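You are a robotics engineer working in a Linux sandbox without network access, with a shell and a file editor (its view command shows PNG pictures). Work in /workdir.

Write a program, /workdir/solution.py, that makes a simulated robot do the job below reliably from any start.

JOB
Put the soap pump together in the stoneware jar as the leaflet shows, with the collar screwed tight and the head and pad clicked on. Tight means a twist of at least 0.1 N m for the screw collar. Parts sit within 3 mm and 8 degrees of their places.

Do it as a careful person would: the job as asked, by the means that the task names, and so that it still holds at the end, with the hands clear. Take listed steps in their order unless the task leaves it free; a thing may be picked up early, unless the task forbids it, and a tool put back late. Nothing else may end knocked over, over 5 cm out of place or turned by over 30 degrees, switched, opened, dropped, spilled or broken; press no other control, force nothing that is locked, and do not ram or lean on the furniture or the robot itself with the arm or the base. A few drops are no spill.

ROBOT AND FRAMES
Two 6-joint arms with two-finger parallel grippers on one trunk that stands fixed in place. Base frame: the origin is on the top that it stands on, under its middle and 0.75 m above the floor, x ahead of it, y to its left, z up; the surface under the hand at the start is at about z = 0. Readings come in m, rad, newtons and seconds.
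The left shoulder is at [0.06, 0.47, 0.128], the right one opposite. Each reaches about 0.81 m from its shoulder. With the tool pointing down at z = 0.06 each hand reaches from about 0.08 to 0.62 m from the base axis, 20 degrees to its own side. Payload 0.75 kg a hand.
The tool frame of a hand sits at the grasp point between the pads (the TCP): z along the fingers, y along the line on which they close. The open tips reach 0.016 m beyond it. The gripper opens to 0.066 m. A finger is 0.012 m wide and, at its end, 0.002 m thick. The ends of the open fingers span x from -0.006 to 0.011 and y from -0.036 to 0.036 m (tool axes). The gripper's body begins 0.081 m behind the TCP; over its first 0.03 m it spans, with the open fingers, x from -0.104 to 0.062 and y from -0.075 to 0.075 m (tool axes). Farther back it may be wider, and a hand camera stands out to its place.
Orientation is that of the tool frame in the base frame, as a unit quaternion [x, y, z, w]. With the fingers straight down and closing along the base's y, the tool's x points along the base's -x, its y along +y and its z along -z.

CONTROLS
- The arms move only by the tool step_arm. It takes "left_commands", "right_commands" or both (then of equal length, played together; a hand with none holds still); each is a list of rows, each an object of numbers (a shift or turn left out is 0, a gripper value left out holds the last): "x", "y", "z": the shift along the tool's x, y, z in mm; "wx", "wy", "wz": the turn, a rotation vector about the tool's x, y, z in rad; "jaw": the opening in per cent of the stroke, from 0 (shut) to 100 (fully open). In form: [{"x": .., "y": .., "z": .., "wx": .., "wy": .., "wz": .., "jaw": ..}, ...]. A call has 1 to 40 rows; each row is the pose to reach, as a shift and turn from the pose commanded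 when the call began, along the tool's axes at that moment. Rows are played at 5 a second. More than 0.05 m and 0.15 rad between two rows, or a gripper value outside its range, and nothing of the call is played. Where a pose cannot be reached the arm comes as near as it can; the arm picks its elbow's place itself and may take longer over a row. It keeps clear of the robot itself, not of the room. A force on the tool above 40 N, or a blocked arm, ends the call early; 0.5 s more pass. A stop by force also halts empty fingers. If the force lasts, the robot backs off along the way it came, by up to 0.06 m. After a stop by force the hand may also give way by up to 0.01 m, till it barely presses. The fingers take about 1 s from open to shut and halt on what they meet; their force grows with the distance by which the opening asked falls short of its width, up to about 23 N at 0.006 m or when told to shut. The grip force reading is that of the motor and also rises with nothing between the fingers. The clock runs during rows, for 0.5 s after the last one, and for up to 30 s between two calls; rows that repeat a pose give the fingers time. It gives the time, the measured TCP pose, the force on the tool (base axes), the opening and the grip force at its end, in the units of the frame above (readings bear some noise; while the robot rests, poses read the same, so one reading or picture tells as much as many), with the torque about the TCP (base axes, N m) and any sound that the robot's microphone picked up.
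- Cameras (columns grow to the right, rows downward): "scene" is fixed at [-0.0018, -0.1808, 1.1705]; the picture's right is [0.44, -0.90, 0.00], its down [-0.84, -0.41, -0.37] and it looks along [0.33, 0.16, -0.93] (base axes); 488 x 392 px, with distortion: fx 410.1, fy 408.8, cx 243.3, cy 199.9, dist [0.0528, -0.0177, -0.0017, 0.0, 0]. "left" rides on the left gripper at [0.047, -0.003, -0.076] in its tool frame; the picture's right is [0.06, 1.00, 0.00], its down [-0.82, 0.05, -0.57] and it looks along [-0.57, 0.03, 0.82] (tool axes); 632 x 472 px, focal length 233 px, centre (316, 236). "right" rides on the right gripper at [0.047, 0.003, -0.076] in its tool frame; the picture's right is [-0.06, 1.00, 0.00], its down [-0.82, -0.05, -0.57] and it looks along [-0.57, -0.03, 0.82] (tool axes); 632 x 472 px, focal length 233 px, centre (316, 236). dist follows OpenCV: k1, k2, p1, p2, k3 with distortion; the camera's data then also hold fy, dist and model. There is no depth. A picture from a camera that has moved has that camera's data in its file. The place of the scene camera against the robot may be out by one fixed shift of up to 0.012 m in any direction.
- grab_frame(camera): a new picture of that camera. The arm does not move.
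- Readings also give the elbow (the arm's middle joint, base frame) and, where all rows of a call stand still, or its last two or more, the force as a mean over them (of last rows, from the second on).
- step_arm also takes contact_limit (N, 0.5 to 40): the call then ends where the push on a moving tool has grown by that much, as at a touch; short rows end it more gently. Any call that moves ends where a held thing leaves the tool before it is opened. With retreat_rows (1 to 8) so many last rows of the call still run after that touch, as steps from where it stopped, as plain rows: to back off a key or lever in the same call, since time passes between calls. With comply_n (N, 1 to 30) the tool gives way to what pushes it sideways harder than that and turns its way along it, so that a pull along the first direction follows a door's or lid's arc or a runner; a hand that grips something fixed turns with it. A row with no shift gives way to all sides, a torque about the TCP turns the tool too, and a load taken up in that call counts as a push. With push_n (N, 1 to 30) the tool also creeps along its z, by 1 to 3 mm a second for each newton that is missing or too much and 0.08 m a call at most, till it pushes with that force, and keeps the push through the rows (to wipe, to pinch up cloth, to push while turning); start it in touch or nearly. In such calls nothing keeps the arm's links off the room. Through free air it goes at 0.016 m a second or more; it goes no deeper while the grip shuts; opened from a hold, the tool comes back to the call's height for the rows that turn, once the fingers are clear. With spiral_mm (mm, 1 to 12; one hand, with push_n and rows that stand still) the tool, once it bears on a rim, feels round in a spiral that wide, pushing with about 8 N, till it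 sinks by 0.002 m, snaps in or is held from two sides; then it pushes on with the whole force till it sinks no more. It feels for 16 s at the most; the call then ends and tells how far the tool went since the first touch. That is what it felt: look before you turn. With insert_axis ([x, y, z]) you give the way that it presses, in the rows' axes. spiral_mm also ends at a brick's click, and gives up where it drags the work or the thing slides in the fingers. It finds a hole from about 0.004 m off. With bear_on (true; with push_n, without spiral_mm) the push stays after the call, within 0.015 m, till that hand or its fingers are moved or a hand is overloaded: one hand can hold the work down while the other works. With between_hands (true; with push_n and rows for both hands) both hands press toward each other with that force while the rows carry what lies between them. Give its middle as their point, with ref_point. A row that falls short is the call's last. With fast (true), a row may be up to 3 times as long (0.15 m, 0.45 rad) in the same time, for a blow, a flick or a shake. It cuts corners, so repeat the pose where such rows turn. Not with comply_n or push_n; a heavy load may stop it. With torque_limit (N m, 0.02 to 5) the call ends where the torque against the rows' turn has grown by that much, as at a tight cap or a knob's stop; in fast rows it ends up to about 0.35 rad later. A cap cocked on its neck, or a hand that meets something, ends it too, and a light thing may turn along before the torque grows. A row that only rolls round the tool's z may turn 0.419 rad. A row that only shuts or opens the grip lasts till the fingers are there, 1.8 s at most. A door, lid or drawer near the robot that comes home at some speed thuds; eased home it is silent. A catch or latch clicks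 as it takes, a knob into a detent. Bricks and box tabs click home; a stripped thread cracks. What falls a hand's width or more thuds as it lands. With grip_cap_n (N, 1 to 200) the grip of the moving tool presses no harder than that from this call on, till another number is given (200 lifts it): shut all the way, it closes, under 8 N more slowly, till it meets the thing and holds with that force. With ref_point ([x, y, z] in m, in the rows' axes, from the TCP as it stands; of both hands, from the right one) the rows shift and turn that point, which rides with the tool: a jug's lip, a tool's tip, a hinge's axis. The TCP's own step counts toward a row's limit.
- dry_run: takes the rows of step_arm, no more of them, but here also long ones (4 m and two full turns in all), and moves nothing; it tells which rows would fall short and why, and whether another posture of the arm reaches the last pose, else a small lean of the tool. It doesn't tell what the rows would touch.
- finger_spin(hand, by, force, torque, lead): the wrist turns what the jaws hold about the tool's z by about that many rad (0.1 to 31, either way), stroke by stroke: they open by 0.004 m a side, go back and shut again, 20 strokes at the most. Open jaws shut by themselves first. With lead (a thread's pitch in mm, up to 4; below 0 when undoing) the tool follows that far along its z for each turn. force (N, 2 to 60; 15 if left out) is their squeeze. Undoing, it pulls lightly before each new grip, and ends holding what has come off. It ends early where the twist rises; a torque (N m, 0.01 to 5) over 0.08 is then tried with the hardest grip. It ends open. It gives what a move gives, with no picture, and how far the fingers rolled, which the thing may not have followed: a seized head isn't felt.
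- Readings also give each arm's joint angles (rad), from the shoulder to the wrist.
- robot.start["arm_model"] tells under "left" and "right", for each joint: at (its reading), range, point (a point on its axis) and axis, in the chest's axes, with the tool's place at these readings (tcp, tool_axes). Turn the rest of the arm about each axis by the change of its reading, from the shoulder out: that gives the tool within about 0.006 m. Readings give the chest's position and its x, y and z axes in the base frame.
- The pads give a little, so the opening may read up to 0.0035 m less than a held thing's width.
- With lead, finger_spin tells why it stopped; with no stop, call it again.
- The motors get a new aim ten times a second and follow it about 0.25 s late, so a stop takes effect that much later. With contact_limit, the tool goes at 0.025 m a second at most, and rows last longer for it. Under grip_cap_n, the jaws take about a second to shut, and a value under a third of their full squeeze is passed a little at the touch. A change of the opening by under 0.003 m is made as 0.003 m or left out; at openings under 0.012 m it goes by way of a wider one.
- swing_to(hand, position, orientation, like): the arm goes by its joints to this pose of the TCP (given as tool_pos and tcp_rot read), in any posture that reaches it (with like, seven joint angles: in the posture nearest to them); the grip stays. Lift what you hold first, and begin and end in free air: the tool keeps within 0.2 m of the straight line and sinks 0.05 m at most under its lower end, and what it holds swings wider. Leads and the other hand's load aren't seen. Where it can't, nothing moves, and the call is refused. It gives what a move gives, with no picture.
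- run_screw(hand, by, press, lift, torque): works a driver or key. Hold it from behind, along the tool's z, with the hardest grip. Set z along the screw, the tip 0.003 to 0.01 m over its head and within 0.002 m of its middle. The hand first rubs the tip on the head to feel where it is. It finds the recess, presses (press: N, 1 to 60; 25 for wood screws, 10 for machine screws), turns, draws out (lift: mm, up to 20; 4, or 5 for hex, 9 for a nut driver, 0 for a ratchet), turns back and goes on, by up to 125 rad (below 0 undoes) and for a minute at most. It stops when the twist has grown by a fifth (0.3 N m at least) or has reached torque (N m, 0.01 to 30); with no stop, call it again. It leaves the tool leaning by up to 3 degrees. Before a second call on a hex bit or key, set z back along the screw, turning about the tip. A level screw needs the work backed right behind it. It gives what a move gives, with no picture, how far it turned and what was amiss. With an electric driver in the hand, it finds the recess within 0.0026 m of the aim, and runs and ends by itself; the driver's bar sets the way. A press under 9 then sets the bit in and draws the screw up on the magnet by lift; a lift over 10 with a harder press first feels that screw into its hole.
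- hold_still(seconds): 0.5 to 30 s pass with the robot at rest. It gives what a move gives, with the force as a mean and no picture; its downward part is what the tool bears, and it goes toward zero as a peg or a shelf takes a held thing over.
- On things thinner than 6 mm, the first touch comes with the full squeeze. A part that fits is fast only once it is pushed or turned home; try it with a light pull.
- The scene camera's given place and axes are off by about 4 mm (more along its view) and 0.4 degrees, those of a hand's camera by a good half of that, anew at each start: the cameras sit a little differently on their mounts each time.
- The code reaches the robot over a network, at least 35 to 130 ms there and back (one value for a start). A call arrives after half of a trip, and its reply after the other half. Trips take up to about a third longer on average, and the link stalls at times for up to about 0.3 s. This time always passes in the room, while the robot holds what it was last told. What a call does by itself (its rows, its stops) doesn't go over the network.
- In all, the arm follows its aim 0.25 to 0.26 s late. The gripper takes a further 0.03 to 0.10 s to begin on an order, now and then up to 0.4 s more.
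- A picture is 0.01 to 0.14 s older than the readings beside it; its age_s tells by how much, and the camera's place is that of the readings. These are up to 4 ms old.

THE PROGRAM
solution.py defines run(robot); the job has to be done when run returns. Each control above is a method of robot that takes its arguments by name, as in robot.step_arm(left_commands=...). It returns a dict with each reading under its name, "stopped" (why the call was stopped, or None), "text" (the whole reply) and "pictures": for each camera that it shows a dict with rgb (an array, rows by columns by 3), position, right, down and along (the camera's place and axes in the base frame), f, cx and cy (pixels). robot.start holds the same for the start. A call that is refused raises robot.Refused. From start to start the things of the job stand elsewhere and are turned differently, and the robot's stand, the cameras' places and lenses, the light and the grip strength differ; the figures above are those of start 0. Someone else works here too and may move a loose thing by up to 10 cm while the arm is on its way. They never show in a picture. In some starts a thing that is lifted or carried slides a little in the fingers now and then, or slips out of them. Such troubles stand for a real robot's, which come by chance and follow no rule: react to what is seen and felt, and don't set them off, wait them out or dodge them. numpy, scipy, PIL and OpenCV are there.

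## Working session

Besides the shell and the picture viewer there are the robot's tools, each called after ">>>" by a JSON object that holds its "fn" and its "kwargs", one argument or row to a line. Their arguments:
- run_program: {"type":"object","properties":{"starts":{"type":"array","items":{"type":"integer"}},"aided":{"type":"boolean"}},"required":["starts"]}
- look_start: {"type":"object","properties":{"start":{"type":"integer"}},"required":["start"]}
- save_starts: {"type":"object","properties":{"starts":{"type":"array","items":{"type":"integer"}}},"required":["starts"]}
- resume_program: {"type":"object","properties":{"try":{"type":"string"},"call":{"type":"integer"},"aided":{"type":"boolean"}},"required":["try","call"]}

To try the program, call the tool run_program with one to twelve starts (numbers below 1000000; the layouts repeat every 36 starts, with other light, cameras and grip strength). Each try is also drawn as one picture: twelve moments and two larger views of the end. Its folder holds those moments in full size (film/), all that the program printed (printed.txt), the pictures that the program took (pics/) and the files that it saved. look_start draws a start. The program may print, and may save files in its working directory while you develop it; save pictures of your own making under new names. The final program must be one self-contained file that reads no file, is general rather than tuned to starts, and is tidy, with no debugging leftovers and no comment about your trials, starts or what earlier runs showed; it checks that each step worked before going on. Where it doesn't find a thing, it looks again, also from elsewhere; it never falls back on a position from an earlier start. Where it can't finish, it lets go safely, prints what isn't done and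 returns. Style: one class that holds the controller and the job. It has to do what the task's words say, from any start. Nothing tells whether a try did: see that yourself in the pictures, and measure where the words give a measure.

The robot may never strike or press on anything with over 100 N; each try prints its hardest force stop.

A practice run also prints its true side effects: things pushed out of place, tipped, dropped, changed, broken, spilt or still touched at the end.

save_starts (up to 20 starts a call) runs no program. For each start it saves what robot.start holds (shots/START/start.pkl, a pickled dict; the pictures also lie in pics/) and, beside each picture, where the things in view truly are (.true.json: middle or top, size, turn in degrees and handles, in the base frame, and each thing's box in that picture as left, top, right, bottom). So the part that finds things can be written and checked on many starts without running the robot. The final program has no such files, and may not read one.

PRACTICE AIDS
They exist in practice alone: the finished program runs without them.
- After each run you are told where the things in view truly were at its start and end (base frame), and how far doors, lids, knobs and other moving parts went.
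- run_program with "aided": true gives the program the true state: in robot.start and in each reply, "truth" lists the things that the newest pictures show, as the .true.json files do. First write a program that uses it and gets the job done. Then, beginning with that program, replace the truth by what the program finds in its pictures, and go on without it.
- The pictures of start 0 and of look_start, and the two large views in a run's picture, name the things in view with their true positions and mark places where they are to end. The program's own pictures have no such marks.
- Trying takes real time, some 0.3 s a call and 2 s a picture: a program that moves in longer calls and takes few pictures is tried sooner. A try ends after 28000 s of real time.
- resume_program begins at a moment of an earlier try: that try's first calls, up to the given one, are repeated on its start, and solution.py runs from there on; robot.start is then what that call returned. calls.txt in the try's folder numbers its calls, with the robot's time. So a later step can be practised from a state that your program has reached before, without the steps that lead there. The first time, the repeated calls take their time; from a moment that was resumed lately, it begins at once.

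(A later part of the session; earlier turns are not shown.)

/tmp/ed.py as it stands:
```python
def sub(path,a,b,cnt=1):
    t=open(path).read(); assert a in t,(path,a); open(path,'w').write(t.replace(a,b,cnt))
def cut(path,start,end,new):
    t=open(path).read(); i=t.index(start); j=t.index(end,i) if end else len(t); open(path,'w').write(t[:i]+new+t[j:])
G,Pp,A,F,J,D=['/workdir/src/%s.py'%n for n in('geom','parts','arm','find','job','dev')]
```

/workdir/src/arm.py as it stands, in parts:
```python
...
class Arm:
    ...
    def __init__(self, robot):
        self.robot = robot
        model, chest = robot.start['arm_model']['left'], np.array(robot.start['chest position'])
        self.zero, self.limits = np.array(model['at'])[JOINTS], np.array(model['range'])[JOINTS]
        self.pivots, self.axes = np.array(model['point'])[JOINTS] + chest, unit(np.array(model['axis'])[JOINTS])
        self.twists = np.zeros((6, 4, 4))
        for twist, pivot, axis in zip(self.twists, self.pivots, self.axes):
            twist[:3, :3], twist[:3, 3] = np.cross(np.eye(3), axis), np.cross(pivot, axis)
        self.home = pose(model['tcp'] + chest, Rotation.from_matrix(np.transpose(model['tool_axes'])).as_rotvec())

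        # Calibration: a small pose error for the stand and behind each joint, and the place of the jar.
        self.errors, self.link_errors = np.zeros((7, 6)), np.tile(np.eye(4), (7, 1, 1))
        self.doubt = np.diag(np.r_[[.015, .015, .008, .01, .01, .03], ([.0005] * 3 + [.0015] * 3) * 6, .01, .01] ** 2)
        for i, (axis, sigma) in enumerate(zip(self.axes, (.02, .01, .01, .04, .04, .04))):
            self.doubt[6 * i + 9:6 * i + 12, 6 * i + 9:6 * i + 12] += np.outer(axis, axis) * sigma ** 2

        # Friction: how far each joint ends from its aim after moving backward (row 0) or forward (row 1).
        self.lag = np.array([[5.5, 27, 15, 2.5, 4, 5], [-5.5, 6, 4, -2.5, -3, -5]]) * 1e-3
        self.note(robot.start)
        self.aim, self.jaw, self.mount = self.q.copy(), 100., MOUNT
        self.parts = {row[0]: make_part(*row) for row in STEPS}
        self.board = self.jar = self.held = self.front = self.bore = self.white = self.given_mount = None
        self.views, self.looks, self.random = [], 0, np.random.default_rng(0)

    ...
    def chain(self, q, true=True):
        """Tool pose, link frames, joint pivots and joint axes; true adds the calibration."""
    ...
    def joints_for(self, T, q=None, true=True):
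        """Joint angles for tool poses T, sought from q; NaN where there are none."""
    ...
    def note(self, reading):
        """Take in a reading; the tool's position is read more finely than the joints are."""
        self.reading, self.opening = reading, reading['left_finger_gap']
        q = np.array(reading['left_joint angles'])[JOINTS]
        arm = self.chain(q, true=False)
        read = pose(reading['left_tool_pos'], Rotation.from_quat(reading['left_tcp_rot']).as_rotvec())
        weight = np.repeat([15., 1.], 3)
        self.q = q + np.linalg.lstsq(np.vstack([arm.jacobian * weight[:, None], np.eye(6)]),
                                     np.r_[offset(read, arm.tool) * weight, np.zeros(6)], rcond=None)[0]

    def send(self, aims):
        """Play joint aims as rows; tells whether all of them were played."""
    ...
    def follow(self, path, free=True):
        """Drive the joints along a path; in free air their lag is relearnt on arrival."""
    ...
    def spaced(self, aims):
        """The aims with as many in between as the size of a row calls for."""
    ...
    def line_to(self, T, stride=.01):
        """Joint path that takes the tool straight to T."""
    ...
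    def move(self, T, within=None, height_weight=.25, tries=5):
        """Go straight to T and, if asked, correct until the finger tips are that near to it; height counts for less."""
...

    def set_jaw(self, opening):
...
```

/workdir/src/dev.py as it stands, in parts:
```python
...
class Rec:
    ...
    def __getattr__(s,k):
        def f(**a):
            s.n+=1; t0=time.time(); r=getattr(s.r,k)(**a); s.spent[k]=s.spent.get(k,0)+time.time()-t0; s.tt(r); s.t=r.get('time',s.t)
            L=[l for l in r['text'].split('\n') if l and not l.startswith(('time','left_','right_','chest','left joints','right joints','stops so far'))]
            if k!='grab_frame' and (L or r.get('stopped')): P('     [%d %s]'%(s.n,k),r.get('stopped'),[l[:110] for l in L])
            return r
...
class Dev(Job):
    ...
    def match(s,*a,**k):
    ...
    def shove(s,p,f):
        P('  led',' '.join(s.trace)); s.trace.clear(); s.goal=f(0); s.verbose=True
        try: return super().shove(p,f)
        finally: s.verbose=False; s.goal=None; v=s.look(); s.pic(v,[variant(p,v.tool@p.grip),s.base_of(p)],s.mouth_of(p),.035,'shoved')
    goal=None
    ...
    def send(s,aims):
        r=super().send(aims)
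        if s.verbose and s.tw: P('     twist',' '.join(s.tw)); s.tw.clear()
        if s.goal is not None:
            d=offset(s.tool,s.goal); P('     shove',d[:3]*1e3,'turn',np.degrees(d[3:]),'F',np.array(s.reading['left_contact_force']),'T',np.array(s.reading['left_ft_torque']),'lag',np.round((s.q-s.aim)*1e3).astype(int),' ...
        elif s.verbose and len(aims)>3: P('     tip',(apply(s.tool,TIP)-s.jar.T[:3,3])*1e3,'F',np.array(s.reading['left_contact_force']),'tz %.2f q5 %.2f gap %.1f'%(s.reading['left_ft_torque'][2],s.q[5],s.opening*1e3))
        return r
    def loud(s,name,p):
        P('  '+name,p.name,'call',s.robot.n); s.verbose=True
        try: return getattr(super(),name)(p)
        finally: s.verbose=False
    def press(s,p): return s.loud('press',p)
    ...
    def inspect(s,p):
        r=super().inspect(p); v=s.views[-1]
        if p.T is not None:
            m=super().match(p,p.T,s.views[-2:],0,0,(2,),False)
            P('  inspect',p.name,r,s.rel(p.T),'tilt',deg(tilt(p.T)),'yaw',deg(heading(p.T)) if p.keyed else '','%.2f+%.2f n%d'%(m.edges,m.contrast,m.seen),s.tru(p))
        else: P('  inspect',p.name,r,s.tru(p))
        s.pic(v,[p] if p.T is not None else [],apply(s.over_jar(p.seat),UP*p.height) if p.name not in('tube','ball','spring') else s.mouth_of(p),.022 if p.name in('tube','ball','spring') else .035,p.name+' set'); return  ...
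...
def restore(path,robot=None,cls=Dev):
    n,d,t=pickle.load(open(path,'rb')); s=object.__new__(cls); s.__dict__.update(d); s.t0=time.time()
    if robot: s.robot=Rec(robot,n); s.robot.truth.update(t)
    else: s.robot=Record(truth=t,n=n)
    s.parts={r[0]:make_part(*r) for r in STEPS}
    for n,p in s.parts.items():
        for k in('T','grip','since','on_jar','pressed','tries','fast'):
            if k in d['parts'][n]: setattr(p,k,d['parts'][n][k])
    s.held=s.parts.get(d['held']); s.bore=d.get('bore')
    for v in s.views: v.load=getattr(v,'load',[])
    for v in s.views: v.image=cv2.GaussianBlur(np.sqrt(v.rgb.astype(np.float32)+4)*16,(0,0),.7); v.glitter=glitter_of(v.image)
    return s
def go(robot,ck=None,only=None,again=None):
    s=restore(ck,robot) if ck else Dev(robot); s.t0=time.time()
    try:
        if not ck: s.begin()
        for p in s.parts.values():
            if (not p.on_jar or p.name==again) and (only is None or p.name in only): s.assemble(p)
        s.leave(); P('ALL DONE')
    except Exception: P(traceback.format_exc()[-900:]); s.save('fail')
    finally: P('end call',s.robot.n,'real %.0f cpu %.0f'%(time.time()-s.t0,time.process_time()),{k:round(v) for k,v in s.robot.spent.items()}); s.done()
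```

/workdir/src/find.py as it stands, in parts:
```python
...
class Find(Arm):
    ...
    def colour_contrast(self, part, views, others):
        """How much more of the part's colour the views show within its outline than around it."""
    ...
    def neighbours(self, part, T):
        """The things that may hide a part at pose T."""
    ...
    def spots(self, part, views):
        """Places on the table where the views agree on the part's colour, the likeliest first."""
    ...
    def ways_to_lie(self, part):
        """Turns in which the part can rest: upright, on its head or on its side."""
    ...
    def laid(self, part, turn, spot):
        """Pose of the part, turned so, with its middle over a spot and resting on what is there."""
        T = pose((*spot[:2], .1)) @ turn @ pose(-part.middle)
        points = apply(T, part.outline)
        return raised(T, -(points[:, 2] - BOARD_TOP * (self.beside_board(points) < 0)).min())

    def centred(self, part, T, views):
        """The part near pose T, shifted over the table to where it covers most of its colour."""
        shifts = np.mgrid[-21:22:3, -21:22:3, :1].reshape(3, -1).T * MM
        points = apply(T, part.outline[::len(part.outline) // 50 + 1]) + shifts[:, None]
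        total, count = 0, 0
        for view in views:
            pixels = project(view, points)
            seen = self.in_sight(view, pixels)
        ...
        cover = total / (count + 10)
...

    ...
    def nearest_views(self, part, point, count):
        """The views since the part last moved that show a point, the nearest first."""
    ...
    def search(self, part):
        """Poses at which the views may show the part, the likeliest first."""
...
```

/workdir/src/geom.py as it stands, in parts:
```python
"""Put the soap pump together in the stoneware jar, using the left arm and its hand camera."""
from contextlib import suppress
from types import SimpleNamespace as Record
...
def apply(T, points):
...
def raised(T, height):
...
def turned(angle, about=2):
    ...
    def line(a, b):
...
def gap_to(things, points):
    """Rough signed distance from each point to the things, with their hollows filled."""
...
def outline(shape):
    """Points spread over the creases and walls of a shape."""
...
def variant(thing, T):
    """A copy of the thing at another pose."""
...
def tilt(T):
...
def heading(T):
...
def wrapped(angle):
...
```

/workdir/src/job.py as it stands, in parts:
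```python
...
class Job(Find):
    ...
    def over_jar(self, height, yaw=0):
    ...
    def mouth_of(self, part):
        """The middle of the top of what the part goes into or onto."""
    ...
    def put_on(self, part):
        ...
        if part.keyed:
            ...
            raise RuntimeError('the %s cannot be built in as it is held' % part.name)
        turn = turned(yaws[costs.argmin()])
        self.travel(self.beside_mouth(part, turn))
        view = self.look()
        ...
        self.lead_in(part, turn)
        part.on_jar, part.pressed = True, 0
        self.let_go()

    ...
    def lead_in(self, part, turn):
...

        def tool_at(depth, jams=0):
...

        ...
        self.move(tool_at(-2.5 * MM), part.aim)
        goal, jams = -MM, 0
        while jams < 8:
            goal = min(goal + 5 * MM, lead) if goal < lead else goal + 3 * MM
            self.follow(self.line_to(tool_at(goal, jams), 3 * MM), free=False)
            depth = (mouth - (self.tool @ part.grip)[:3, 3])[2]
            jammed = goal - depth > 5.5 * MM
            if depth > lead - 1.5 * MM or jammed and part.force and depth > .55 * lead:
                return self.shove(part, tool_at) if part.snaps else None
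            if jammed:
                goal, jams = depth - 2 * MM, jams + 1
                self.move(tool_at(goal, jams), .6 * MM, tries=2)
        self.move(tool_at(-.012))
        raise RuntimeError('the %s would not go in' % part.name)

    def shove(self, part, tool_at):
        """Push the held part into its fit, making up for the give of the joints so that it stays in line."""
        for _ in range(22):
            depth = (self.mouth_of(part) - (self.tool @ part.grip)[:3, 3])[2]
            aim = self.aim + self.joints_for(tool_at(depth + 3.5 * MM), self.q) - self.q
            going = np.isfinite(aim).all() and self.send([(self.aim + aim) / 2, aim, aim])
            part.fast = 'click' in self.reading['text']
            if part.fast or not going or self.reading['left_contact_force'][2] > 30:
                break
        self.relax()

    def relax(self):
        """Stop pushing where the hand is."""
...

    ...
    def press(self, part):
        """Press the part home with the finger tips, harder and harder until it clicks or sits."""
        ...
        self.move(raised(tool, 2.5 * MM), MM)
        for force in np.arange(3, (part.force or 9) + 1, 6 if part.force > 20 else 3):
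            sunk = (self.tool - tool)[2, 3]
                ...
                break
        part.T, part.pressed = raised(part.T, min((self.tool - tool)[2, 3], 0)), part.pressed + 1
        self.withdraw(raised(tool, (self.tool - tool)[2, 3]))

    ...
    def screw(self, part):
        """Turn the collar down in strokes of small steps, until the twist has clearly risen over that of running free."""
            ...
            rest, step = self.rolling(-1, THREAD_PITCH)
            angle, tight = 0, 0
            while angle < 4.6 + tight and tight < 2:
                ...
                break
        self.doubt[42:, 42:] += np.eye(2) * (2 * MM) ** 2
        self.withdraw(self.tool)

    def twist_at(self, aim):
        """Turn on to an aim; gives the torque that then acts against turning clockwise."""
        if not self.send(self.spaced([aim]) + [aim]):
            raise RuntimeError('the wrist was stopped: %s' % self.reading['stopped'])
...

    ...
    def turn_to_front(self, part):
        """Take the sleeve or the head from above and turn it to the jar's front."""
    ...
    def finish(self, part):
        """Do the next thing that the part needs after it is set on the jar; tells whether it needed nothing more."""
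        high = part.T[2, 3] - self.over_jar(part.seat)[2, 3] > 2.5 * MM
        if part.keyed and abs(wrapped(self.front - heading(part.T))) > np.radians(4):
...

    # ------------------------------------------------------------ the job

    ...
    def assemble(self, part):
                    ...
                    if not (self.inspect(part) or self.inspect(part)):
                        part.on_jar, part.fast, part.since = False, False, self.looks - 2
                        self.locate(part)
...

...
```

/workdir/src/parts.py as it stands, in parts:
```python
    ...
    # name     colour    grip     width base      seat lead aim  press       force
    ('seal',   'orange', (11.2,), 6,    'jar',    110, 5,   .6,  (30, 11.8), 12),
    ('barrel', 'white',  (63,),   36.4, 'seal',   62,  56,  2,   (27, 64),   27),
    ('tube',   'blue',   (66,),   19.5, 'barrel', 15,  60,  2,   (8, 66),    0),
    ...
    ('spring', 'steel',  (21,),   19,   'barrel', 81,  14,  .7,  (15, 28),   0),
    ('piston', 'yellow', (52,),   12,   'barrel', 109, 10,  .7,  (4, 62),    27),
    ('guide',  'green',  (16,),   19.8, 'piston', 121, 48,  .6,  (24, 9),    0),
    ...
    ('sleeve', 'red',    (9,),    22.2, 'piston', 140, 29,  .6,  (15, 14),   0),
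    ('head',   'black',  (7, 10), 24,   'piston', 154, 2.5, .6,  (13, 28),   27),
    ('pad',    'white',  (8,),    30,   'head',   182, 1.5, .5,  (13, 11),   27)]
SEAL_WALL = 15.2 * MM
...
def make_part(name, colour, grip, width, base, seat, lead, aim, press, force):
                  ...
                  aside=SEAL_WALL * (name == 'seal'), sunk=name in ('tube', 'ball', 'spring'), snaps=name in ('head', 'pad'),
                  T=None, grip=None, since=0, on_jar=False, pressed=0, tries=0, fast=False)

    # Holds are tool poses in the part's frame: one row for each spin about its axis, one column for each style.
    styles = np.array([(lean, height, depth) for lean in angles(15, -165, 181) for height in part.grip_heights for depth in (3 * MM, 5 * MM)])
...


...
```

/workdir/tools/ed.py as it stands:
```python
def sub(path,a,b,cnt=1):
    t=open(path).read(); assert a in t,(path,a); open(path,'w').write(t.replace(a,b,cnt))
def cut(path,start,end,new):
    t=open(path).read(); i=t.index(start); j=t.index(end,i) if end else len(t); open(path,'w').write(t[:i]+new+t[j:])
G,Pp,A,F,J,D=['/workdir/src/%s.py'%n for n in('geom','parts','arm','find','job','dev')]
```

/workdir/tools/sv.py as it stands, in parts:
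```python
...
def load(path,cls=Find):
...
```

View /tmp/a.png

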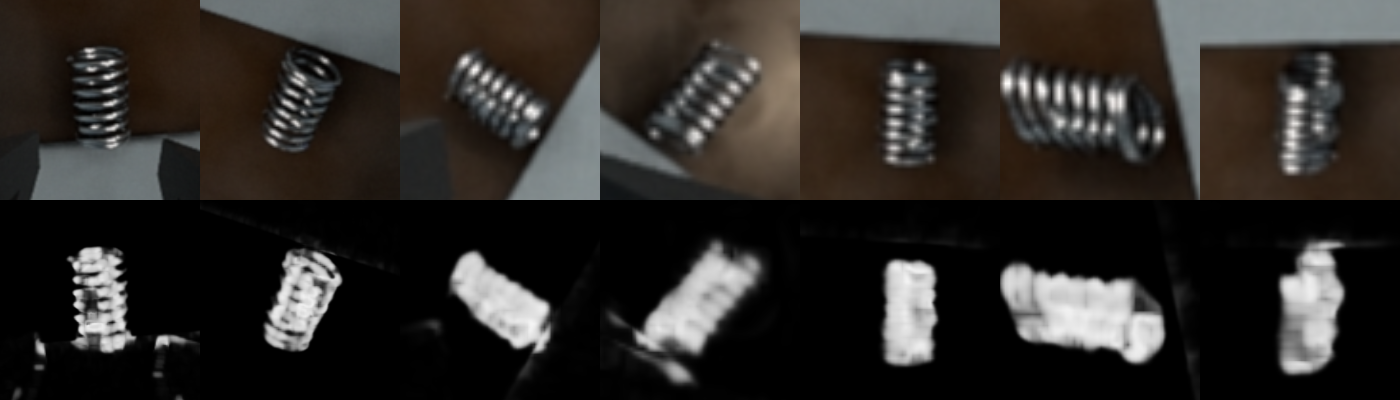

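```bash
cd /workdir; export OMP_NUM_THREADS=1 OPENBLAS_NUM_THREADS=1; cat > /tmp/s.py <<'E'
import sys; sys.path.insert(0,'/workdir/src')
from dev import *
for ck,c in(('begin',(.136,-.094,0)),('trouble203',(.133,-.097,0))):
    s=restore(f'runs/025_start29/ck_{ck}.pkl'); p=s.parts['spring']; c=s.jar.T[:3,3]+c
    print('spots',[np.round((x-c)[:2]*1e3) for x in s.spots(p,[v for v in s.views if v.number>p.since][-10:])][:3])
    views=s.nearest_views(p,c+UP*.01,4)
    gs=[s.centred(p,s.laid(p,t,c),views) for t in s.ways_to_lie(p)]
    for g in sorted(gs,key=lambda g:-g.score)[:8]+gs[:1]:
        m=s.match(p,g.T,views,4*MM,.2); k=s.colour_contrast(variant(p,g.T),views,s.neighbours(p,g.T))
        print('%.2f contrast %.2f'%(g.score,k),(apply(g.T,p.middle)-c)*1e3,g.T[:3,2],'->',(apply(m.T,p.middle)-c)*1e3,m.T[:3,2],'%.2f+%.2f'%(m.edges,m.contrast))
E
python /tmp/s.py
```

```text
spots [array([-4.,  0.]), array([-256.,   45.]), array([-28., 201.])]
0.60 contrast 0.02 [ 0.  15.   2.5] [0. 1. 0.] -> [-0.5  9.   4. ] [0.1 1.  0.1] 0.37+0.26
0.60 contrast 0.20 [-6.  12.   2.5] [-0.5  0.9  0. ] -> [-8.8 10.4  4.7] [-0.5  0.9  0.2] 0.31+0.28
0.60 contrast 0.09 [  0.  -12.    2.5] [ 0. -1.  0.] -> [  1.8 -12.7   3.8] [-0.1 -1.   0.1] 0.31+0.04
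0.60 contrast 0.23 [ 6.  -9.   2.5] [ 0.5 -0.9  0. ] -> [  7.  -10.5   2.8] [ 0.4 -0.9  0. ] 0.40+0.18
0.59 contrast 0.17 [ 0.  12.   2.5] [0.5 0.9 0. ] -> [-0.2  9.3  3.1] [0.6 0.8 0. ] 0.44+0.27
0.58 contrast 0.31 [ 9.  -6.   2.5] [ 0.9 -0.5  0. ] -> [ 9.  -6.8  2.9] [ 0.9 -0.5 -0. ] 0.41+0.29
0.58 contrast 0.19 [-9.  -9.   4.7] [-0.5 -0.9  0. ] -> [-10.5  -7.6   4.7] [-0.3 -1.  -0. ] 0.33+0.22
0.58 contrast 0.35 [3.  6.  2.5] [0.9 0.5 0. ] -> [1.  5.  2.9] [ 0.9  0.5 -0. ] 0.40+0.40
0.53 contrast 0.44 [0. 0. 7.] [0. 0. 1.] -> [-1.9 -0.3  7.6] [-0.1 -0.   1. ] 0.44+0.43
spots [array([-1., -0.]), array([-253.,   48.]), array([-247.,   -6.])]
0.57 contrast 0.31 [ 9.  -6.   2.5] [ 0.9 -0.5  0. ] -> [10.3 -6.1  3.3] [ 0.9 -0.5  0.1] 0.29+0.28
0.56 contrast 0.17 [3.  9.  2.5] [0. 1. 0.] -> [4.  8.2 3.8] [0.  1.  0.1] 0.29+0.21
0.56 contrast 0.24 [-6.   9.   4.8] [-0.5  0.9  0. ] -> [-5.8  7.7  4.6] [-0.5  0.9  0. ] 0.26+0.27
0.56 contrast 0.23 [ 6.  -9.   2.5] [ 0.5 -0.9  0. ] -> [ 4.4 -9.6  4.6] [ 0.5 -0.8  0.2] 0.24+0.20
0.56 contrast 0.20 [9.  9.  2.5] [0.5 0.9 0. ] -> [9.5 9.2 5.3] [0.5 0.9 0.2] 0.27+0.18
0.56 contrast 0.15 [ -9.  -12.    8.2] [-0.5 -0.9  0. ] -> [ -7.4 -11.4   7.4] [-0.5 -0.9  0. ] 0.25+0.16
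0.55 contrast 0.30 [-9.  -6.   9.5] [-0.9 -0.5  0. ] -> [-8.3 -5.6 10.2] [-0.9 -0.5 -0.1] 0.24+0.30
0.55 contrast 0.48 [0. 0. 7.] [0. 0. 1.] -> [-1.6 -0.1  7.1] [-0. -0.  1.] 0.38+0.49
0.55 contrast 0.48 [0. 0. 7.] [0. 0. 1.] -> [-1.6 -0.1  7.1] [-0. -0.  1.] 0.38+0.49
```

```bash
cd /workdir; export OMP_NUM_THREADS=1 OPENBLAS_NUM_THREADS=1; python - <<'E'
import sys; sys.path.insert(0,'tools')
from ed import *
sub(Pp,"""    # Holds are tool poses""","""    cloud = np.random.default_rng(0).uniform(low, high, (3000, 3))
    part.body = cloud[gap_to([variant(part, np.eye(4))], cloud) < 0][:60]

    # Holds are tool poses""")
sub(F,"apply(T, part.outline[::len(part.outline) // 50 + 1]) + shifts","apply(T, part.body) + shifts")
sub(Pp,"110, 5,   .6,  (30, 11.8), 12)","110, 4,   .6,  (28, 11.8), 22)")
sub(Pp,"(27, 64),   27)","(27, 64),   18)")
sub(Pp,"109, 10,  .7,  (4, 62),    27)","109, 7,   .7,  (4, 62),    31)")
sub(Pp,"154, 2.5, .6,  (13, 28),   27)","154, 11,  .6,  (13, 28),   31)")
sub(Pp,"182, 1.5, .5,  (13, 11),   27)","182, 2.5, .5,  (13, 11),   31)")
sub(A,"""        self.reading, self.opening = reading, reading['left_finger_gap']
""","""        self.reading, self.opening, self.push = reading, reading['left_finger_gap'], reading['left_contact_force'][2]
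        self.clicks += bool(re.search('heard:.*(snap|click)', reading['text']))
""")
sub(A,"        self.note(robot.start)\n","        self.clicks = 0\n        self.note(robot.start)\n")
sub(G,"from contextlib","import re\nfrom contextlib")
cut(J,"        goal, jams = -MM, 0","    def relax",'''        goal, jams = -MM, 0
        while jams < 6:
            goal = min(goal + 5 * MM, lead) if goal < lead else goal + 3 * MM
            self.follow(self.line_to(tool_at(goal, jams), 3 * MM), free=False)
            if goal - self.depth_of(part) > 5.5 * MM and part.force and not part.aside and self.depth_of(part) > MM:
                self.shove(part, lambda depth: tool_at(depth, jams), lead)
            if self.depth_of(part) > lead - 1.5 * MM:
                return
            if goal - self.depth_of(part) > 5.5 * MM:
                goal, jams = self.depth_of(part) - 2 * MM, jams + 1
                self.move(tool_at(goal, jams), .6 * MM, tries=2)
        self.move(tool_at(-.012))
        raise RuntimeError('the %s would not go in' % part.name)

    def depth_of(self, part):
        return (self.mouth_of(part) - (self.tool @ part.grip)[:3, 3])[2]

    def shove(self, part, tool_at, lead):
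        """Push the held part gently on through a snug fit, making up for the give of the joints so that it stays in line."""
        for _ in range(25):
            aim = self.aim + self.joints_for(tool_at(self.depth_of(part) + 3.5 * MM), self.q) - self.q
            if np.isnan(aim).any() or not self.send([(self.aim + aim) / 2, aim]) or self.push > 13 or self.depth_of(part) > lead - MM:
                break
        self.relax()

''')
cut(J,"        for force in np.arange(3,","        part.T, part.pressed",'''        self.follow(self.line_to(tool), free=False)
        for force in np.arange(1, 40, 3.5):
            q = self.joints_for(raised(tool, (self.tool - tool)[2, 3]), self.q)
            aim = q - self.lag[1] - self.chain(q).jacobian[2] * force / JOINT_STIFFNESS
            going = self.send(list(np.linspace(self.aim, aim, 4)[1:]) + [aim] * 2)
            home = self.clicks > part.clicks if part.snaps else self.push > 12 and apply(self.tool, TIP)[2] < seat + 1.8 * MM
            if home or not going or self.push > (part.force or 12) + 3 * part.pressed:
                break
''')
sub(J,"""        turn = turned(yaws[costs.argmin()])
""","""        turn, part.clicks = turned(yaws[costs.argmin()]), self.clicks
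""")
sub(Pp,"tries=0, fast=False","tries=0, clicks=0, tight=False")
cut(J,"            angle, tight = 0, 0","        self.doubt[42:, 42:]",'''            angle, rises = 0, 0
            while angle < 4.7 + rises and rises < 2:
                angle += .05 if rises else .2
                twist = self.twist_at(rest + step * angle)
                rises = rises + 1 if twist > np.median(free) + TIGHT_TWIST else 0
                free += [twist] * (not rises)
            part.T, part.tight = raised(part.T, -angle * THREAD_PITCH / 2 / np.pi), rises > 0
            part.T[2, 3] = max(part.T[2, 3], self.over_jar(part.seat)[2, 3])
            self.relax()
            self.set_jaw(opening)
            if part.tight:
                break
''')
sub(J,"if not self.send(self.spaced([aim]) + [aim]):","if not self.send(self.spaced([aim])):")
cut(J,"        high = part.T[2, 3]","    # ------------------------------------------------------------ the job",'''        rise = part.T[2, 3] - self.over_jar(part.seat)[2, 3]
        if part.snaps:
            home = self.clicks > part.clicks or part.pressed > 1 and rise < 1.2 * MM
        else:
            home = rise < 2.5 * MM and (not part.force or part.pressed > (tilt(part.T) > .07))
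        if part.keyed and abs(wrapped(self.front - heading(part.T))) > np.radians(4):
            self.turn_to_front(part)
        elif part.name == 'collar' and not (home and part.tight):
            self.screw(part)
        elif not home:
            self.press(part)
        else:
            return True
        return False

''')
sub(J,"part.on_jar, part.fast, part.since = False, False, self.looks - 2","part.on_jar, part.since = False, self.looks - 2")
sub(J,"part.on_jar, part.pressed = True, 0","part.on_jar, part.pressed, part.tight = True, 0, False")
sub(D,"'pressed','tries','fast'","'pressed','tries','clicks','tight'")
sub(D,"s.bore=d.get('bore')","s.bore=d.get('bore'); s.clicks=d.get('clicks',0)")
cut(D,"    def shove(","    goal=None",'''    def shove(s,p,f,lead):
        s.shoving=p
        try: return super().shove(p,f,lead)
        finally: s.shoving=None
    shoving=None
    def relax(s):
        super().relax()
        if s.verbose and s.robot.truth:
            s.robot.grab_frame(camera='scene'); j=s.robot.truth['stoneware jar']; P('     jar',j['centre'][:2],j['yaw'])
''')
cut(D,"        if s.goal is not None:","        return r\n    def loud",'''        if s.shoving: s.trace.append('%.0f@%.0fN'%(s.depth_of(s.shoving)*1e3,s.push))
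        elif s.verbose=='press': s.pr.append('%.1f@%.0f'%((apply(s.tool,TIP)-s.jar.T[:3,3])[2]*1e3,s.push))
        if s.robot.t>2000: raise KeyboardInterrupt('time')
''')
sub(D,"""        P('  '+name,p.name,'call',s.robot.n); s.verbose=True
        try: return getattr(super(),name)(p)
        finally: s.verbose=False""","""        P('  '+name,p.name,'call',s.robot.n); s.verbose=name; s.pr=[]
        try: return getattr(super(),name)(p)
        finally:
            s.verbose=False
            if s.pr: P('     ',' '.join(s.pr))""")
sub(D,"except Exception: P(traceback.format_exc()[-900:])","except BaseException: P(traceback.format_exc()[-600:])")
sub(D,"P('     [%d %s]'%(s.n,k),r.get('stopped'),[l[:110] for l in L])","P('     [%d %s]'%(s.n,k),[l[:130] for l in L])")
sub(D,"""        if p.T is not None:
            m=super().match(p,p.T,s.views[-2:]""","""        if p.T is not None and s.views[1:]:
            m=super().match(p,p.T,s.views[-2:]""")
E
python /tmp/s.py | cut -c1-130; python - <<'E'
import pickle
s=pickle.load(open('/workdir/shots/0/start.pkl','rb')); print(s.keys()); print(s.get('text','')[:100])
E
```

```text
spots [array([-4.,  0.]), array([-256.,   45.]), array([-28., 201.])]
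0.64 contrast 0.56 [0.  0.  2.5] [ 1. -0.  0.] -> [0.8 0.1 2.8] [ 1.  -0.1  0. ] 0.55+0.57
0.64 contrast 0.41 [-6.  3.  7.] [ 0. -0. -1.] -> [-3.   3.1  7.6] [-0.  -0.1 -1. ] 0.45+0.43
0.63 contrast 0.56 [0.  0.  2.5] [-1.  0.  0.] -> [0.8 0.3 2.8] [-1.   0.1 -0. ] 0.55+0.57
0.63 contrast 0.42 [-6.  0.  7.] [0. 0. 1.] -> [-2.8  3.2  7.6] [0.  0.1 1. ] 0.45+0.43
0.61 contrast 0.45 [0.  3.  2.5] [-0.9 -0.5  0. ] -> [-0.1  5.3  4. ] [-0.8 -0.5 -0.1] 0.42+0.41
0.58 contrast 0.49 [0.  0.  2.5] [ 0.9 -0.5  0. ] -> [ 0.3 -0.5  3.4] [ 0.8 -0.5  0.1] 0.37+0.48
0.58 contrast 0.49 [0.  0.  2.5] [-0.9  0.5  0. ] -> [-0.   2.7  3.8] [-1.   0.3 -0.1] 0.42+0.52
0.57 contrast 0.42 [ 0.  -3.   2.5] [0.9 0.5 0. ] -> [1.9 0.1 2.5] [0.9 0.5 0. ] 0.37+0.46
0.63 contrast 0.42 [-6.  0.  7.] [0. 0. 1.] -> [-2.8  3.2  7.6] [0.  0.1 1. ] 0.45+0.43
spots [array([-1., -0.]), array([-253.,   48.]), array([-247.,   -6.])]
0.63 contrast 0.56 [0.  0.  2.5] [-1.  0.  0.] -> [ 0.5 -0.3  2.6] [-1.   0.1 -0. ] 0.55+0.56
0.62 contrast 0.48 [0. 0. 7.] [0. 0. 1.] -> [-1.6 -0.1  7.1] [-0. -0.  1.] 0.38+0.49
0.62 contrast 0.46 [-6.  0.  7.] [ 0. -0. -1.] -> [-4.3 -0.2  7.5] [ 0.  0. -1.] 0.40+0.49
0.61 contrast 0.56 [0.  0.  2.5] [ 1. -0.  0.] -> [ 0.5 -0.4  2.6] [ 1.  -0.1  0. ] 0.56+0.56
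0.58 contrast 0.40 [0.  3.  2.5] [-0.9 -0.5  0. ] -> [-0.3  4.5  2.6] [-0.9 -0.4  0. ] 0.33+0.39
0.55 contrast 0.45 [-3.   0.   4.7] [ 0.9 -0.5  0. ] -> [-1.8  0.2  5.9] [ 0.9 -0.4  0.2] 0.33+0.48
0.55 contrast 0.45 [3.  0.  2.5] [-0.9  0.5  0. ] -> [0.5 0.7 3.4] [-0.9  0.4  0.1] 0.37+0.50
0.54 contrast 0.41 [ 0.  -3.   2.5] [0.9 0.5 0. ] -> [ 0.2 -1.6  3.7] [0.8 0.5 0.1] 0.30+0.42
0.62 contrast 0.48 [0. 0. 7.] [0. 0. 1.] -> [-1.6 -0.1  7.1] [-0. -0.  1.] 0.38+0.49
dict_keys(['stopped', 'text', 'time', 'left_tool_pos', 'left_tcp_rot', 'left_contact_force', 'left_ft_torque', 'left_finger_gap', 'left_grasp_force', 'left_joint angles', 'left_elbow', 'right_tool_pos', 'right_tcp_rot', 'right_contact_force', 'right_ft_torque', 'right_finger_gap', 'right_grasp_force', 'right_joint angles', 'right_elbow', 'chest position', 'chest axes', 'pictures', 'arm_model'])
time: 0.0
left_tool_pos: [0.2785, 0.3581, 0.3573]
left_tcp_rot: [0.001, 1.0, 0.003, -0.006]
left_con
```

>>> {"fn": "run_program", "kwargs": {
  "starts": [12,5],
  "aided": true
}}

```text
start 12: the program ran to its end; ended at 1429 s after 530 calls; force stops 0; side effects: pump jar tipped; pump ball on the floor; picture: runs/026_start12/film.png
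truly, at the start (base frame, m): neck seal middle [0.265, 0.325, 0.013], turned -90.0 degrees; pump barrel middle [0.435, 0.33, 0.039], turned -90.0 degrees; dip tube middle [0.435, 0.27, 0.04], turned -90.0 degrees; valve ball middle [0.303, 0.235, 0.014], turned 108.0 degrees; pump spring middle [0.2, 0.045, 0.01], turned 90.0 degrees; piston middle [0.265, 0.005, 0.038], turned -90.0 degrees; guide ring middle [0.228, 0.264, 0.017], turned 92.0 degrees; lock sleeve middle [0.285, 0.169, 0.014], turned -73.0 degrees; screw collar middle [0.385, -0.021, 0.021], turned -14.0 degrees; spout head middle [0.519, 0.085, 0.009], turned -64.0 degrees; thumb pad middle [0.34, 0.325, 0.013], turned -90.0 degrees; blue spray button middle [0.461, 0.436, 0.124], slid to -0.0 (shut 0.0, open 0.005); spray top middle [0.399, 0.446, 0.053], turned -25.0 degrees; spray top middle [0.461, 0.436, 0.061], turned 20.0 degrees; bottle cap middle [0.3, -0.33, 0.081], turned -85.0 degrees; bottle cap middle [0.39, -0.335, 0.081], turned -95.0 degrees
truly, at the end (base frame, m): neck seal middle [0.298, 0.038, 0.057], turned -20.0 degrees; pump barrel middle [0.289, 0.006, 0.039], turned -24.0 degrees; pump spring middle [0.282, -0.04, 0.013], turned -8.0 degrees; piston middle [0.265, 0.005, 0.038], turned -90.0 degrees; guide ring middle [0.228, 0.264, 0.017], turned 92.0 degrees; lock sleeve middle [0.285, 0.169, 0.014], turned -73.0 degrees; screw collar middle [0.385, -0.021, 0.021], turned -14.0 degrees; spout head middle [0.519, 0.085, 0.009], turned -64.0 degrees; thumb pad middle [0.34, 0.325, 0.013], turned -90.0 degrees; blue spray button middle [0.461, 0.436, 0.124], slid to -0.0 (shut 0.0, open 0.005); soap pump middle [0.562, 0.451, 0.163], slid to -0.0 (shut 0.0, open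 0.011); spray top middle [0.461, 0.436, 0.061], turned 20.0 degrees; pump swivel middle [0.558, 0.451, 0.143], turned to 0.0 degrees (shut 0.0, open 360.0); parts board middle [0.36, 0.17, 0.022], turned -90.0 degrees; white spray button middle [0.399, 0.446, 0.109], slid to -0.0 (shut 0.0, open 0.005); pump collar middle [0.558, 0.451, 0.075], turned -3.0 degrees
truly, parts that move: blue spray button slides from 0 (shut) to 5 (open) mm: -0 at the start, -0 to -0 on the way, -0 at the end; soap pump slides from 0 (shut) to 11 (open) mm: -0 at the start, -0 to -0 on the way, -0 at the end; white spray button slides from 0 (shut) to 5 (open) mm: -0 at the start, -0 to -0 on the way, -0 at the end; pump swivel turns from 0 (shut) to 360 (open) degrees: 0 at the start, 0 to 0 on the way, 0 at the end
Trying again, as the spring is not home.
Trying again, as the spring is not home.
Trying again, as the spring is not home.
Trying again, as the spring is not home.
Trying again, as the jar is not to be seen.
Trying again, as the jar is not to be seen.
Trying again, as the jar is not to be seen.
Trying again, as the jar is not to be seen.
Trying again, as the jar is not to be seen.
Trying again, as the jar is not to be seen.
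Trying again, as the jar is not to be seen.
Trying again, as the jar is not to be seen.

start 5: the program ran to its end; ended at 1676 s after 813 calls; force stops 0; side effects: none; picture: runs/026_start5/film.png
truly, at the start (base frame, m): neck seal middle [0.215, 0.375, 0.013], turned -90.0 degrees; pump barrel middle [0.385, 0.38, 0.039], turned -90.0 degrees; dip tube middle [0.385, 0.32, 0.04], turned -90.0 degrees; valve ball middle [0.245, 0.157, 0.014], turned -84.0 degrees; pump spring middle [0.425, 0.034, 0.021], turned -122.0 degrees; piston middle [0.215, 0.055, 0.038], turned -90.0 degrees; guide ring middle [0.177, 0.173, 0.017], turned -56.0 degrees; lock sleeve middle [0.241, 0.207, 0.014], turned 146.0 degrees; screw collar middle [0.28, 0.049, 0.021], turned -95.0 degrees; spout head middle [0.431, 0.26, 0.016], turned -131.0 degrees; thumb pad middle [0.29, 0.375, 0.013], turned -90.0 degrees; bottle cap middle [0.34, -0.285, 0.081], turned -95.0 degrees; bottle cap middle [0.25, -0.28, 0.081], turned -85.0 degrees; blue spray button middle [0.411, 0.486, 0.124], slid to -0.0 (shut 0.0, open 0.005); spray top middle [0.349, 0.496, 0.053], turned -25.0 degrees; medium travel bottle middle [0.34, -0.285, 0.043], turned -95.0 degrees
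truly, at the end (base frame, m): guide ring middle [0.334, 0.212, 0.137], turned 46.0 degrees; lock sleeve middle [0.338, 0.207, 0.154], turned 45.0 degrees; screw collar middle [0.334, 0.212, 0.126], turned -118.0 degrees; spout head middle [0.349, 0.199, 0.177], turned 50.0 degrees; thumb pad middle [0.334, 0.211, 0.194], turned -73.0 degrees; stoneware jar middle [0.334, 0.212, 0.066], turned 47.0 degrees; parts board middle [0.311, 0.219, 0.022], turned -90.0 degrees; bottle cap middle [0.34, -0.285, 0.081], turned -95.0 degrees; bottle cap middle [0.25, -0.28, 0.081], turned -85.0 degrees; blue spray button middle [0.411, 0.486, 0.124], slid to -0.0 (shut 0.0, open 0.005); medium travel bottle middle [0.34, -0.285, 0.043], turned -95.0 degrees; medium travel bottle middle [0.25, -0.28, 0.043], turned -85.0 degrees; white spray button middle [0.349, 0.496, 0.109], slid to -0.0 (shut 0.0, open 0.005); spray hood middle [0.349, 0.496, 0.106], turned -25.0 degrees; spray top middle [0.411, 0.486, 0.061], turned 20.0 degrees; spray top middle [0.349, 0.496, 0.053], turned -25.0 degrees
truly, parts that move: blue spray button slides from 0 (shut) to 5 (open) mm: -0 at the start, -0 to -0 on the way, -0 at the end; soap pump slides from 0 (shut) to 11 (open) mm: -0 at the start, -0 to -0 on the way, -0 at the end; white spray button slides from 0 (shut) to 5 (open) mm: -0 at the start, -0 to -0 on the way, -0 at the end; pump swivel turns from 0 (shut) to 360 (open) degrees: 0 at the start, 0 to 0 on the way, 0 at the end
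Trying again, as the spring is not home.
Trying again, as the spring is not home.
Trying again, as the spring is not home.
Trying again, as the jar had to be found again.
Trying again, as the jar had to be found again.
Trying again, as the jar had to be found again.
```

```bash
cd /workdir; cat > tools/lg.sh <<'E'
#!/bin/bash
# condensed log: only what is unusual, plus head/pad/collar
grep -v "^== \|^  located.*looks +0\|^  mouth\|^  in hand\|^     bore\|^  grasp gap\|^     search" $1/log.txt | sed 's/stopped in row.*at \(4.\) N.*/STOP \1/; s/ TRUE / T /; s/  */ /g' | cut -c1-${2:-170}
E
chmod +x tools/lg.sh; for d in runs/026_*; do echo $d; tools/lg.sh $d | awk '/^>> collar/{f=1} f||/!!|STOP|False|press|@|located/' | grep -v "^ twist"; done
```

```text
runs/026_start12
 press seal call 54
 135.9@2 128.2@2 126.3@5 126.0@6 125.1@8 122.9@13 142.1@-4
 press barrel call 91
 135.6@3 128.6@1 127.0@6 126.9@4 126.9@9 126.8@15 146.7@-4
 press spring call 168
 137.7@3 130.7@3 127.5@2 126.9@7 126.8@10 126.7@16 146.3@-4
 press spring call 178
 141.4@2 133.3@2 131.5@2 128.5@1 127.0@11 126.8@18 147.1@-3
 press spring call 188
 142.3@2 134.3@2 131.7@1 129.4@2 126.6@11 126.6@17 147.1@-3
 press spring call 198
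 142.0@2 134.1@2 133.2@2 131.3@1 126.7@6 126.6@17 146.5@-3
 press spring call 208
 141.2@1 135.9@2 133.3@2 130.5@1 126.8@10 126.7@18 146.1@-4
!! TROUBLE call 215 RuntimeError: the spring is not home < [] T c[-1. 0.] foot 81 tilt 178 yaw -81.0
 press spring call 220
 141.9@2 135.0@2 131.5@0 129.6@2 127.0@7 126.9@14 146.7@-3
 press spring call 230
 143.3@2 134.5@3 132.2@3 129.5@1 126.9@12 126.9@17 146.8@-4
 press spring call 240
 141.8@1 135.1@2 132.1@1 130.6@2 126.7@8 126.6@17 145.4@-3
 press spring call 250
 142.6@2 134.8@2 131.8@2 128.3@1 126.7@11 126.6@18 146.6@-3
 press spring call 260
 140.0@1 133.6@2 131.9@2 129.3@1 126.9@9 126.9@18 147.0@-3
!! TROUBLE call 267 RuntimeError: the spring is not home < [] T c[-1. 0.] foot 81 tilt 179 yaw -81.0
 press spring call 272
 142.8@3 132.9@0 133.0@-2 135.3@0 132.4@2 130.8@2 126.9@4 126.8@18 147.0@-2
 press spring call 284
 140.9@3 134.7@2 132.0@2 130.3@2 127.2@6 127.1@16 148.1@-2
 press spring call 294
 142.9@3 135.2@3 132.7@2 130.8@2 126.7@7 126.6@18 146.5@-5
 press spring call 304
 142.1@2 134.4@2 134.1@0 131.9@1 129.1@1 126.8@11 126.5@14 147.0@-3
 press spring call 315
 141.7@2 134.4@2 133.9@-1 132.3@1 130.6@2 126.9@9 126.8@17 146.2@-2
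!! TROUBLE call 323 RuntimeError: the spring is not home < [] T c[-1. 0.] foot 81 tilt 179 yaw -81.0
 press spring call 328
 141.2@2 134.6@2 133.1@1 130.0@1 128.1@1 127.1@11 127.1@16 146.1@-2
 press spring call 339
 142.0@2 134.3@2 132.2@2 129.5@1 127.2@6 127.1@17 146.5@-2
 press spring call 349
 143.1@2 135.5@2 132.4@3 129.6@1 126.9@10 126.9@16 147.1@-2
 press spring call 359
 139.9@3 133.9@2 132.9@2 130.4@2 128.0@2 126.9@12 126.8@14 147.2@-3
 press spring call 370
 143.0@2 134.8@2 133.6@-0 132.4@0 130.9@3 127.1@6 126.9@17 146.7@-4
!! TROUBLE call 378 RuntimeError: the spring is not home < [] T c[-1. 0.] foot 81 tilt 179 yaw -81.0
 press spring call 383
 139.8@2 132.8@3 127.3@2 127.0@7 124.8@8 122.8@12 122.6@19 141.0@-4
!! TROUBLE call 409 RuntimeError: the jar is not to be seen < ['fetch', 'check_jar'] T c[-54. -86.] foot 0 tilt 0 yaw -90.0
!! TROUBLE call 426 RuntimeError: the jar is not to be seen < ['fetch', 'check_jar'] T c[-54. -86.] foot 0 tilt 0 yaw -90.0
!! TROUBLE call 443 RuntimeError: the jar is not to be seen < ['fetch', 'check_jar'] T c[-54. -86.] foot 0 tilt 0 yaw -90.0
!! TROUBLE call 460 RuntimeError: the jar is not to be seen < ['fetch', 'check_jar'] T c[-54. -86.] foot 0 tilt 0 yaw -90.0
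!! TROUBLE call 477 RuntimeError: the jar is not to be seen < ['fetch', 'check_jar'] T c[-54. -86.] foot 0 tilt 0 yaw -90.0
!! TROUBLE call 494 RuntimeError: the jar is not to be seen < ['fetch', 'check_jar'] T c[-54. -86.] foot 0 tilt 0 yaw -90.0
!! TROUBLE call 511 RuntimeError: the jar is not to be seen < ['fetch', 'check_jar'] T c[-54. -86.] foot 0 tilt 0 yaw -90.0
!! TROUBLE call 528 RuntimeError: the jar is not to be seen < ['fetch', 'check_jar'] T c[-54. -86.] foot 0 tilt 0 yaw -90.0
runs/026_start5
 press seal call 40
 138.2@2 130.0@2 128.1@3 125.8@1 124.6@7 122.9@13 141.4@-2
 press seal call 50
 135.7@2 127.4@2 124.6@2 123.3@2 122.9@11 122.8@15 142.2@-3
 press seal call 60
 134.3@2 127.0@2 125.5@0 122.5@1 122.2@12 121.5@16 140.1@-3
 press seal call 70
 134.1@2 126.7@2 122.7@1 122.2@4 117.6@3 115.3@16 135.3@-3
 press barrel call 108
 138.3@2 131.0@3 128.5@1 126.2@1 123.5@9 123.5@16 142.1@-3
 press spring call 189
 138.8@2 130.5@1 127.9@2 125.6@2 123.3@9 123.3@16 143.4@-3
 press spring call 199
 140.4@1 132.3@2 128.8@1 126.6@2 123.4@7 123.3@17 142.7@-3
 press spring call 209
 137.2@2 130.0@2 127.1@2 124.6@2 123.5@11 123.3@15 142.1@-3
 press spring call 219
 137.8@3 130.3@3 129.3@0 128.3@0 125.5@1 123.6@10 123.4@15 144.2@-2
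 press spring call 230
 138.2@2 129.4@2 127.0@1 124.1@1 123.4@12 143.8@-2
!! TROUBLE call 236 RuntimeError: the spring is not home < [] T c[1. 0.] foot 81 tilt 1 yaw -123.0
 press spring call 241
 137.1@2 129.9@2 127.2@2 125.2@1 123.6@11 123.5@16 143.0@-2
 press spring call 251
 137.1@1 130.8@2 128.0@2 125.5@1 123.3@10 123.1@17 144.5@-3
 press spring call 261
 137.8@2 128.6@1 127.8@1 126.6@1 123.4@8 123.2@17 142.9@-3
 press spring call 271
 138.1@2 130.3@3 127.5@2 125.3@2 123.2@8 122.9@15 143.4@-2
 press spring call 281
 136.7@1 129.6@2 126.9@2 123.4@0 123.2@12 144.0@-3
!! TROUBLE call 287 RuntimeError: the spring is not home < [] T c[ 1. -1.] foot 81 tilt 1 yaw -123.0
 press spring call 292
 136.9@2 129.3@2 127.7@3 124.6@1 123.4@10 123.3@16 142.3@-3
 press spring call 302
 137.0@2 129.5@2 129.6@0 128.0@2 125.0@-0 123.1@10 123.0@17 141.2@-4
 press spring call 313
 137.2@2 130.6@2 126.7@2 123.7@1 123.3@13 142.8@-3
 press spring call 322
 137.0@2 128.7@2 127.3@1 124.4@0 123.1@11 123.0@17 142.8@-3
 press spring call 332
 136.5@2 128.7@2 127.4@2 125.3@1 123.2@7 123.1@17 143.9@-2
!! TROUBLE call 339 RuntimeError: the spring is not home < [] T c[ 1. -1.] foot 81 tilt 1 yaw -122.0
 press spring call 344
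 138.1@2 130.1@2 127.0@1 125.2@2 123.4@9 123.2@15 141.9@-3
 press spring call 354
 137.1@2 129.5@2 127.1@2 124.0@-0 123.3@12 142.4@-3
 press spring call 363
 138.3@3 129.2@2 126.6@3 124.2@1 123.3@12 123.2@17 142.4@-3
 press spring call 373
 150.4@2 142.9@1 141.3@2 138.3@0 132.8@2 123.2@3 122.8@24 143.2@-3
 press piston call 403
 192.0@2 183.0@2 180.2@2 178.4@2 177.6@9 168.6@5 167.8@20 187.1@-2
>> collar call 439 t=908 real 1550
 plan collar lean 0 slant 2 
 confirm collar True [ 0.6 0.1 -0.5] tilt 0 0.60+0.76
 led (-0.0 -0.3) (0.6 -0.3) 4/4 8/9 12/14 19/19 24/24 28/29 34/34 39/39 44/44 49/49 52/54 58/58
!! TROUBLE call 474 RuntimeError: the jar had to be found again < ['inspect', 'check_jar'] T c[-1. 2.] foot 111 tilt 8 yaw -81.0
 inspect collar True [ 0.2 -0.8 114. ] tilt 7 yaw 0.39+0.39 n159 T c[-1. 2.] foot 111 tilt 8 yaw -81.0
 screw collar call 480
 jar [0.331, 0.218] -90.0
 jar [0.328, 0.218] -96.0
 jar [0.317, 0.211] -169.0
 jar [0.337, 0.218] 88.0
!! TROUBLE call 626 RuntimeError: the jar had to be found again < ['inspect', 'check_jar'] T c[0. 0.] foot 107 tilt 0 yaw 78.0
 inspect collar True [ 0. -0.1 106.3] tilt 2 yaw 0.62+0.40 n211 T c[0. 0.] foot 107 tilt 0 yaw 78.0
 screw collar call 631
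 jar [0.334, 0.212] 47.0
!! TROUBLE call 670 RuntimeError: the jar had to be found again < ['inspect', 'check_jar'] T c[0. 0.] foot 105 tilt 0 yaw -119.0
 inspect collar True [ 0.5 0.1 105.5] tilt 1 yaw 0.56+0.39 n212 T c[0. 0.] foot 105 tilt 0 yaw -119.0
>> sleeve call 675 t=1309 real 2729
 label 179 0.42
 label 133 0.24
 label 257 0.17
 label 126 0.29
 label 287 0.38
 label 77 0.21
 label 307 0.52
 label 317 0.88
 front 317 T 47.0
 plan sleeve lean -30 slant 27 
 confirm sleeve True [ 1.3 -0.5 -0.2] tilt 0 0.64+0.59
 led (0.5 2.0) (0.8 1.0) (0.3 0.9) (-1.2 -0.5) (1.1 0.4) (0.1 0.3) -0/4 0/9 (1.1 1.6) (-0.6 0.9) 1/3 8/8 12/13 18/18 25/23 28/28
 inspect sleeve True [ -0.3 -0.5 140. ] tilt 1 yaw -47 0.62+0.53 n194 T c[ 3. -4.] foot 140 tilt 0 yaw 43.0
>> head call 733 t=1500 real 2971
 plan head lean -75 slant 27 
 confirm head True [-1. 0.1 -0.6] tilt 89 0.44+0.66
 cal 0.00 0
 led (-0.8 1.2) (-0.8 0.3) (-0.2 -0.0) -0/4 0/9 (0.0 1.2) (0.3 0.8) 0/3 0/8 (-1.1 0.1) (0.0 -0.8) -0/3 5/8 7/11 9/14 11/17 11@12N 11@-1N
 inspect head True [ 0.5 -0.9 159.9] tilt 5 yaw -40 0.44+0.52 n354 T c[ 15. -15.] foot 158 tilt 6 yaw 49.0
 press head call 768
 [774 step_arm] ['heard: snap']
 201.9@2 191.5@2 190.7@5 187.8@2 184.4@11 179.8@11 200.4@-3
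 inspect head True [ -0.3 -1.7 155. ] tilt 1 yaw -39 0.45+0.38 n393 T c[ 14. -14.] foot 154 tilt 2 yaw 50.0
>> pad call 778 t=1602 real 3314
 plan pad lean 0 slant 2 
 confirm pad True [-0.2 -0.4 -0.6] tilt 0 0.63+0.71
 led (-1.6 -1.5) (-1.3 -0.2) (0.7 -0.9) (-0.1 -0.4) 3/2
 inspect pad True [ 0.4 -2.5 184. ] tilt 3 yaw 0.59+0.69 n278 T c[ 0. -3.] foot 183 tilt 2 yaw -73.0
 press pad call 800
 [808 step_arm] ['heard: snap']
 205.3@2 196.4@1 196.3@2 192.7@-0 191.2@10 190.4@15 190.0@20 188.8@26 194.6@-2
 inspect pad True [ 0.7 -1.2 181.3] tilt 1 yaw 0.61+0.65 n230 T c[ 0. -1.] foot 181 tilt 1 yaw -73.0
ALL DONE
end call 813 real 3448 cpu 97 {'swing_to': 3, 'grab_frame': 80, 'step_arm': 3264}
```

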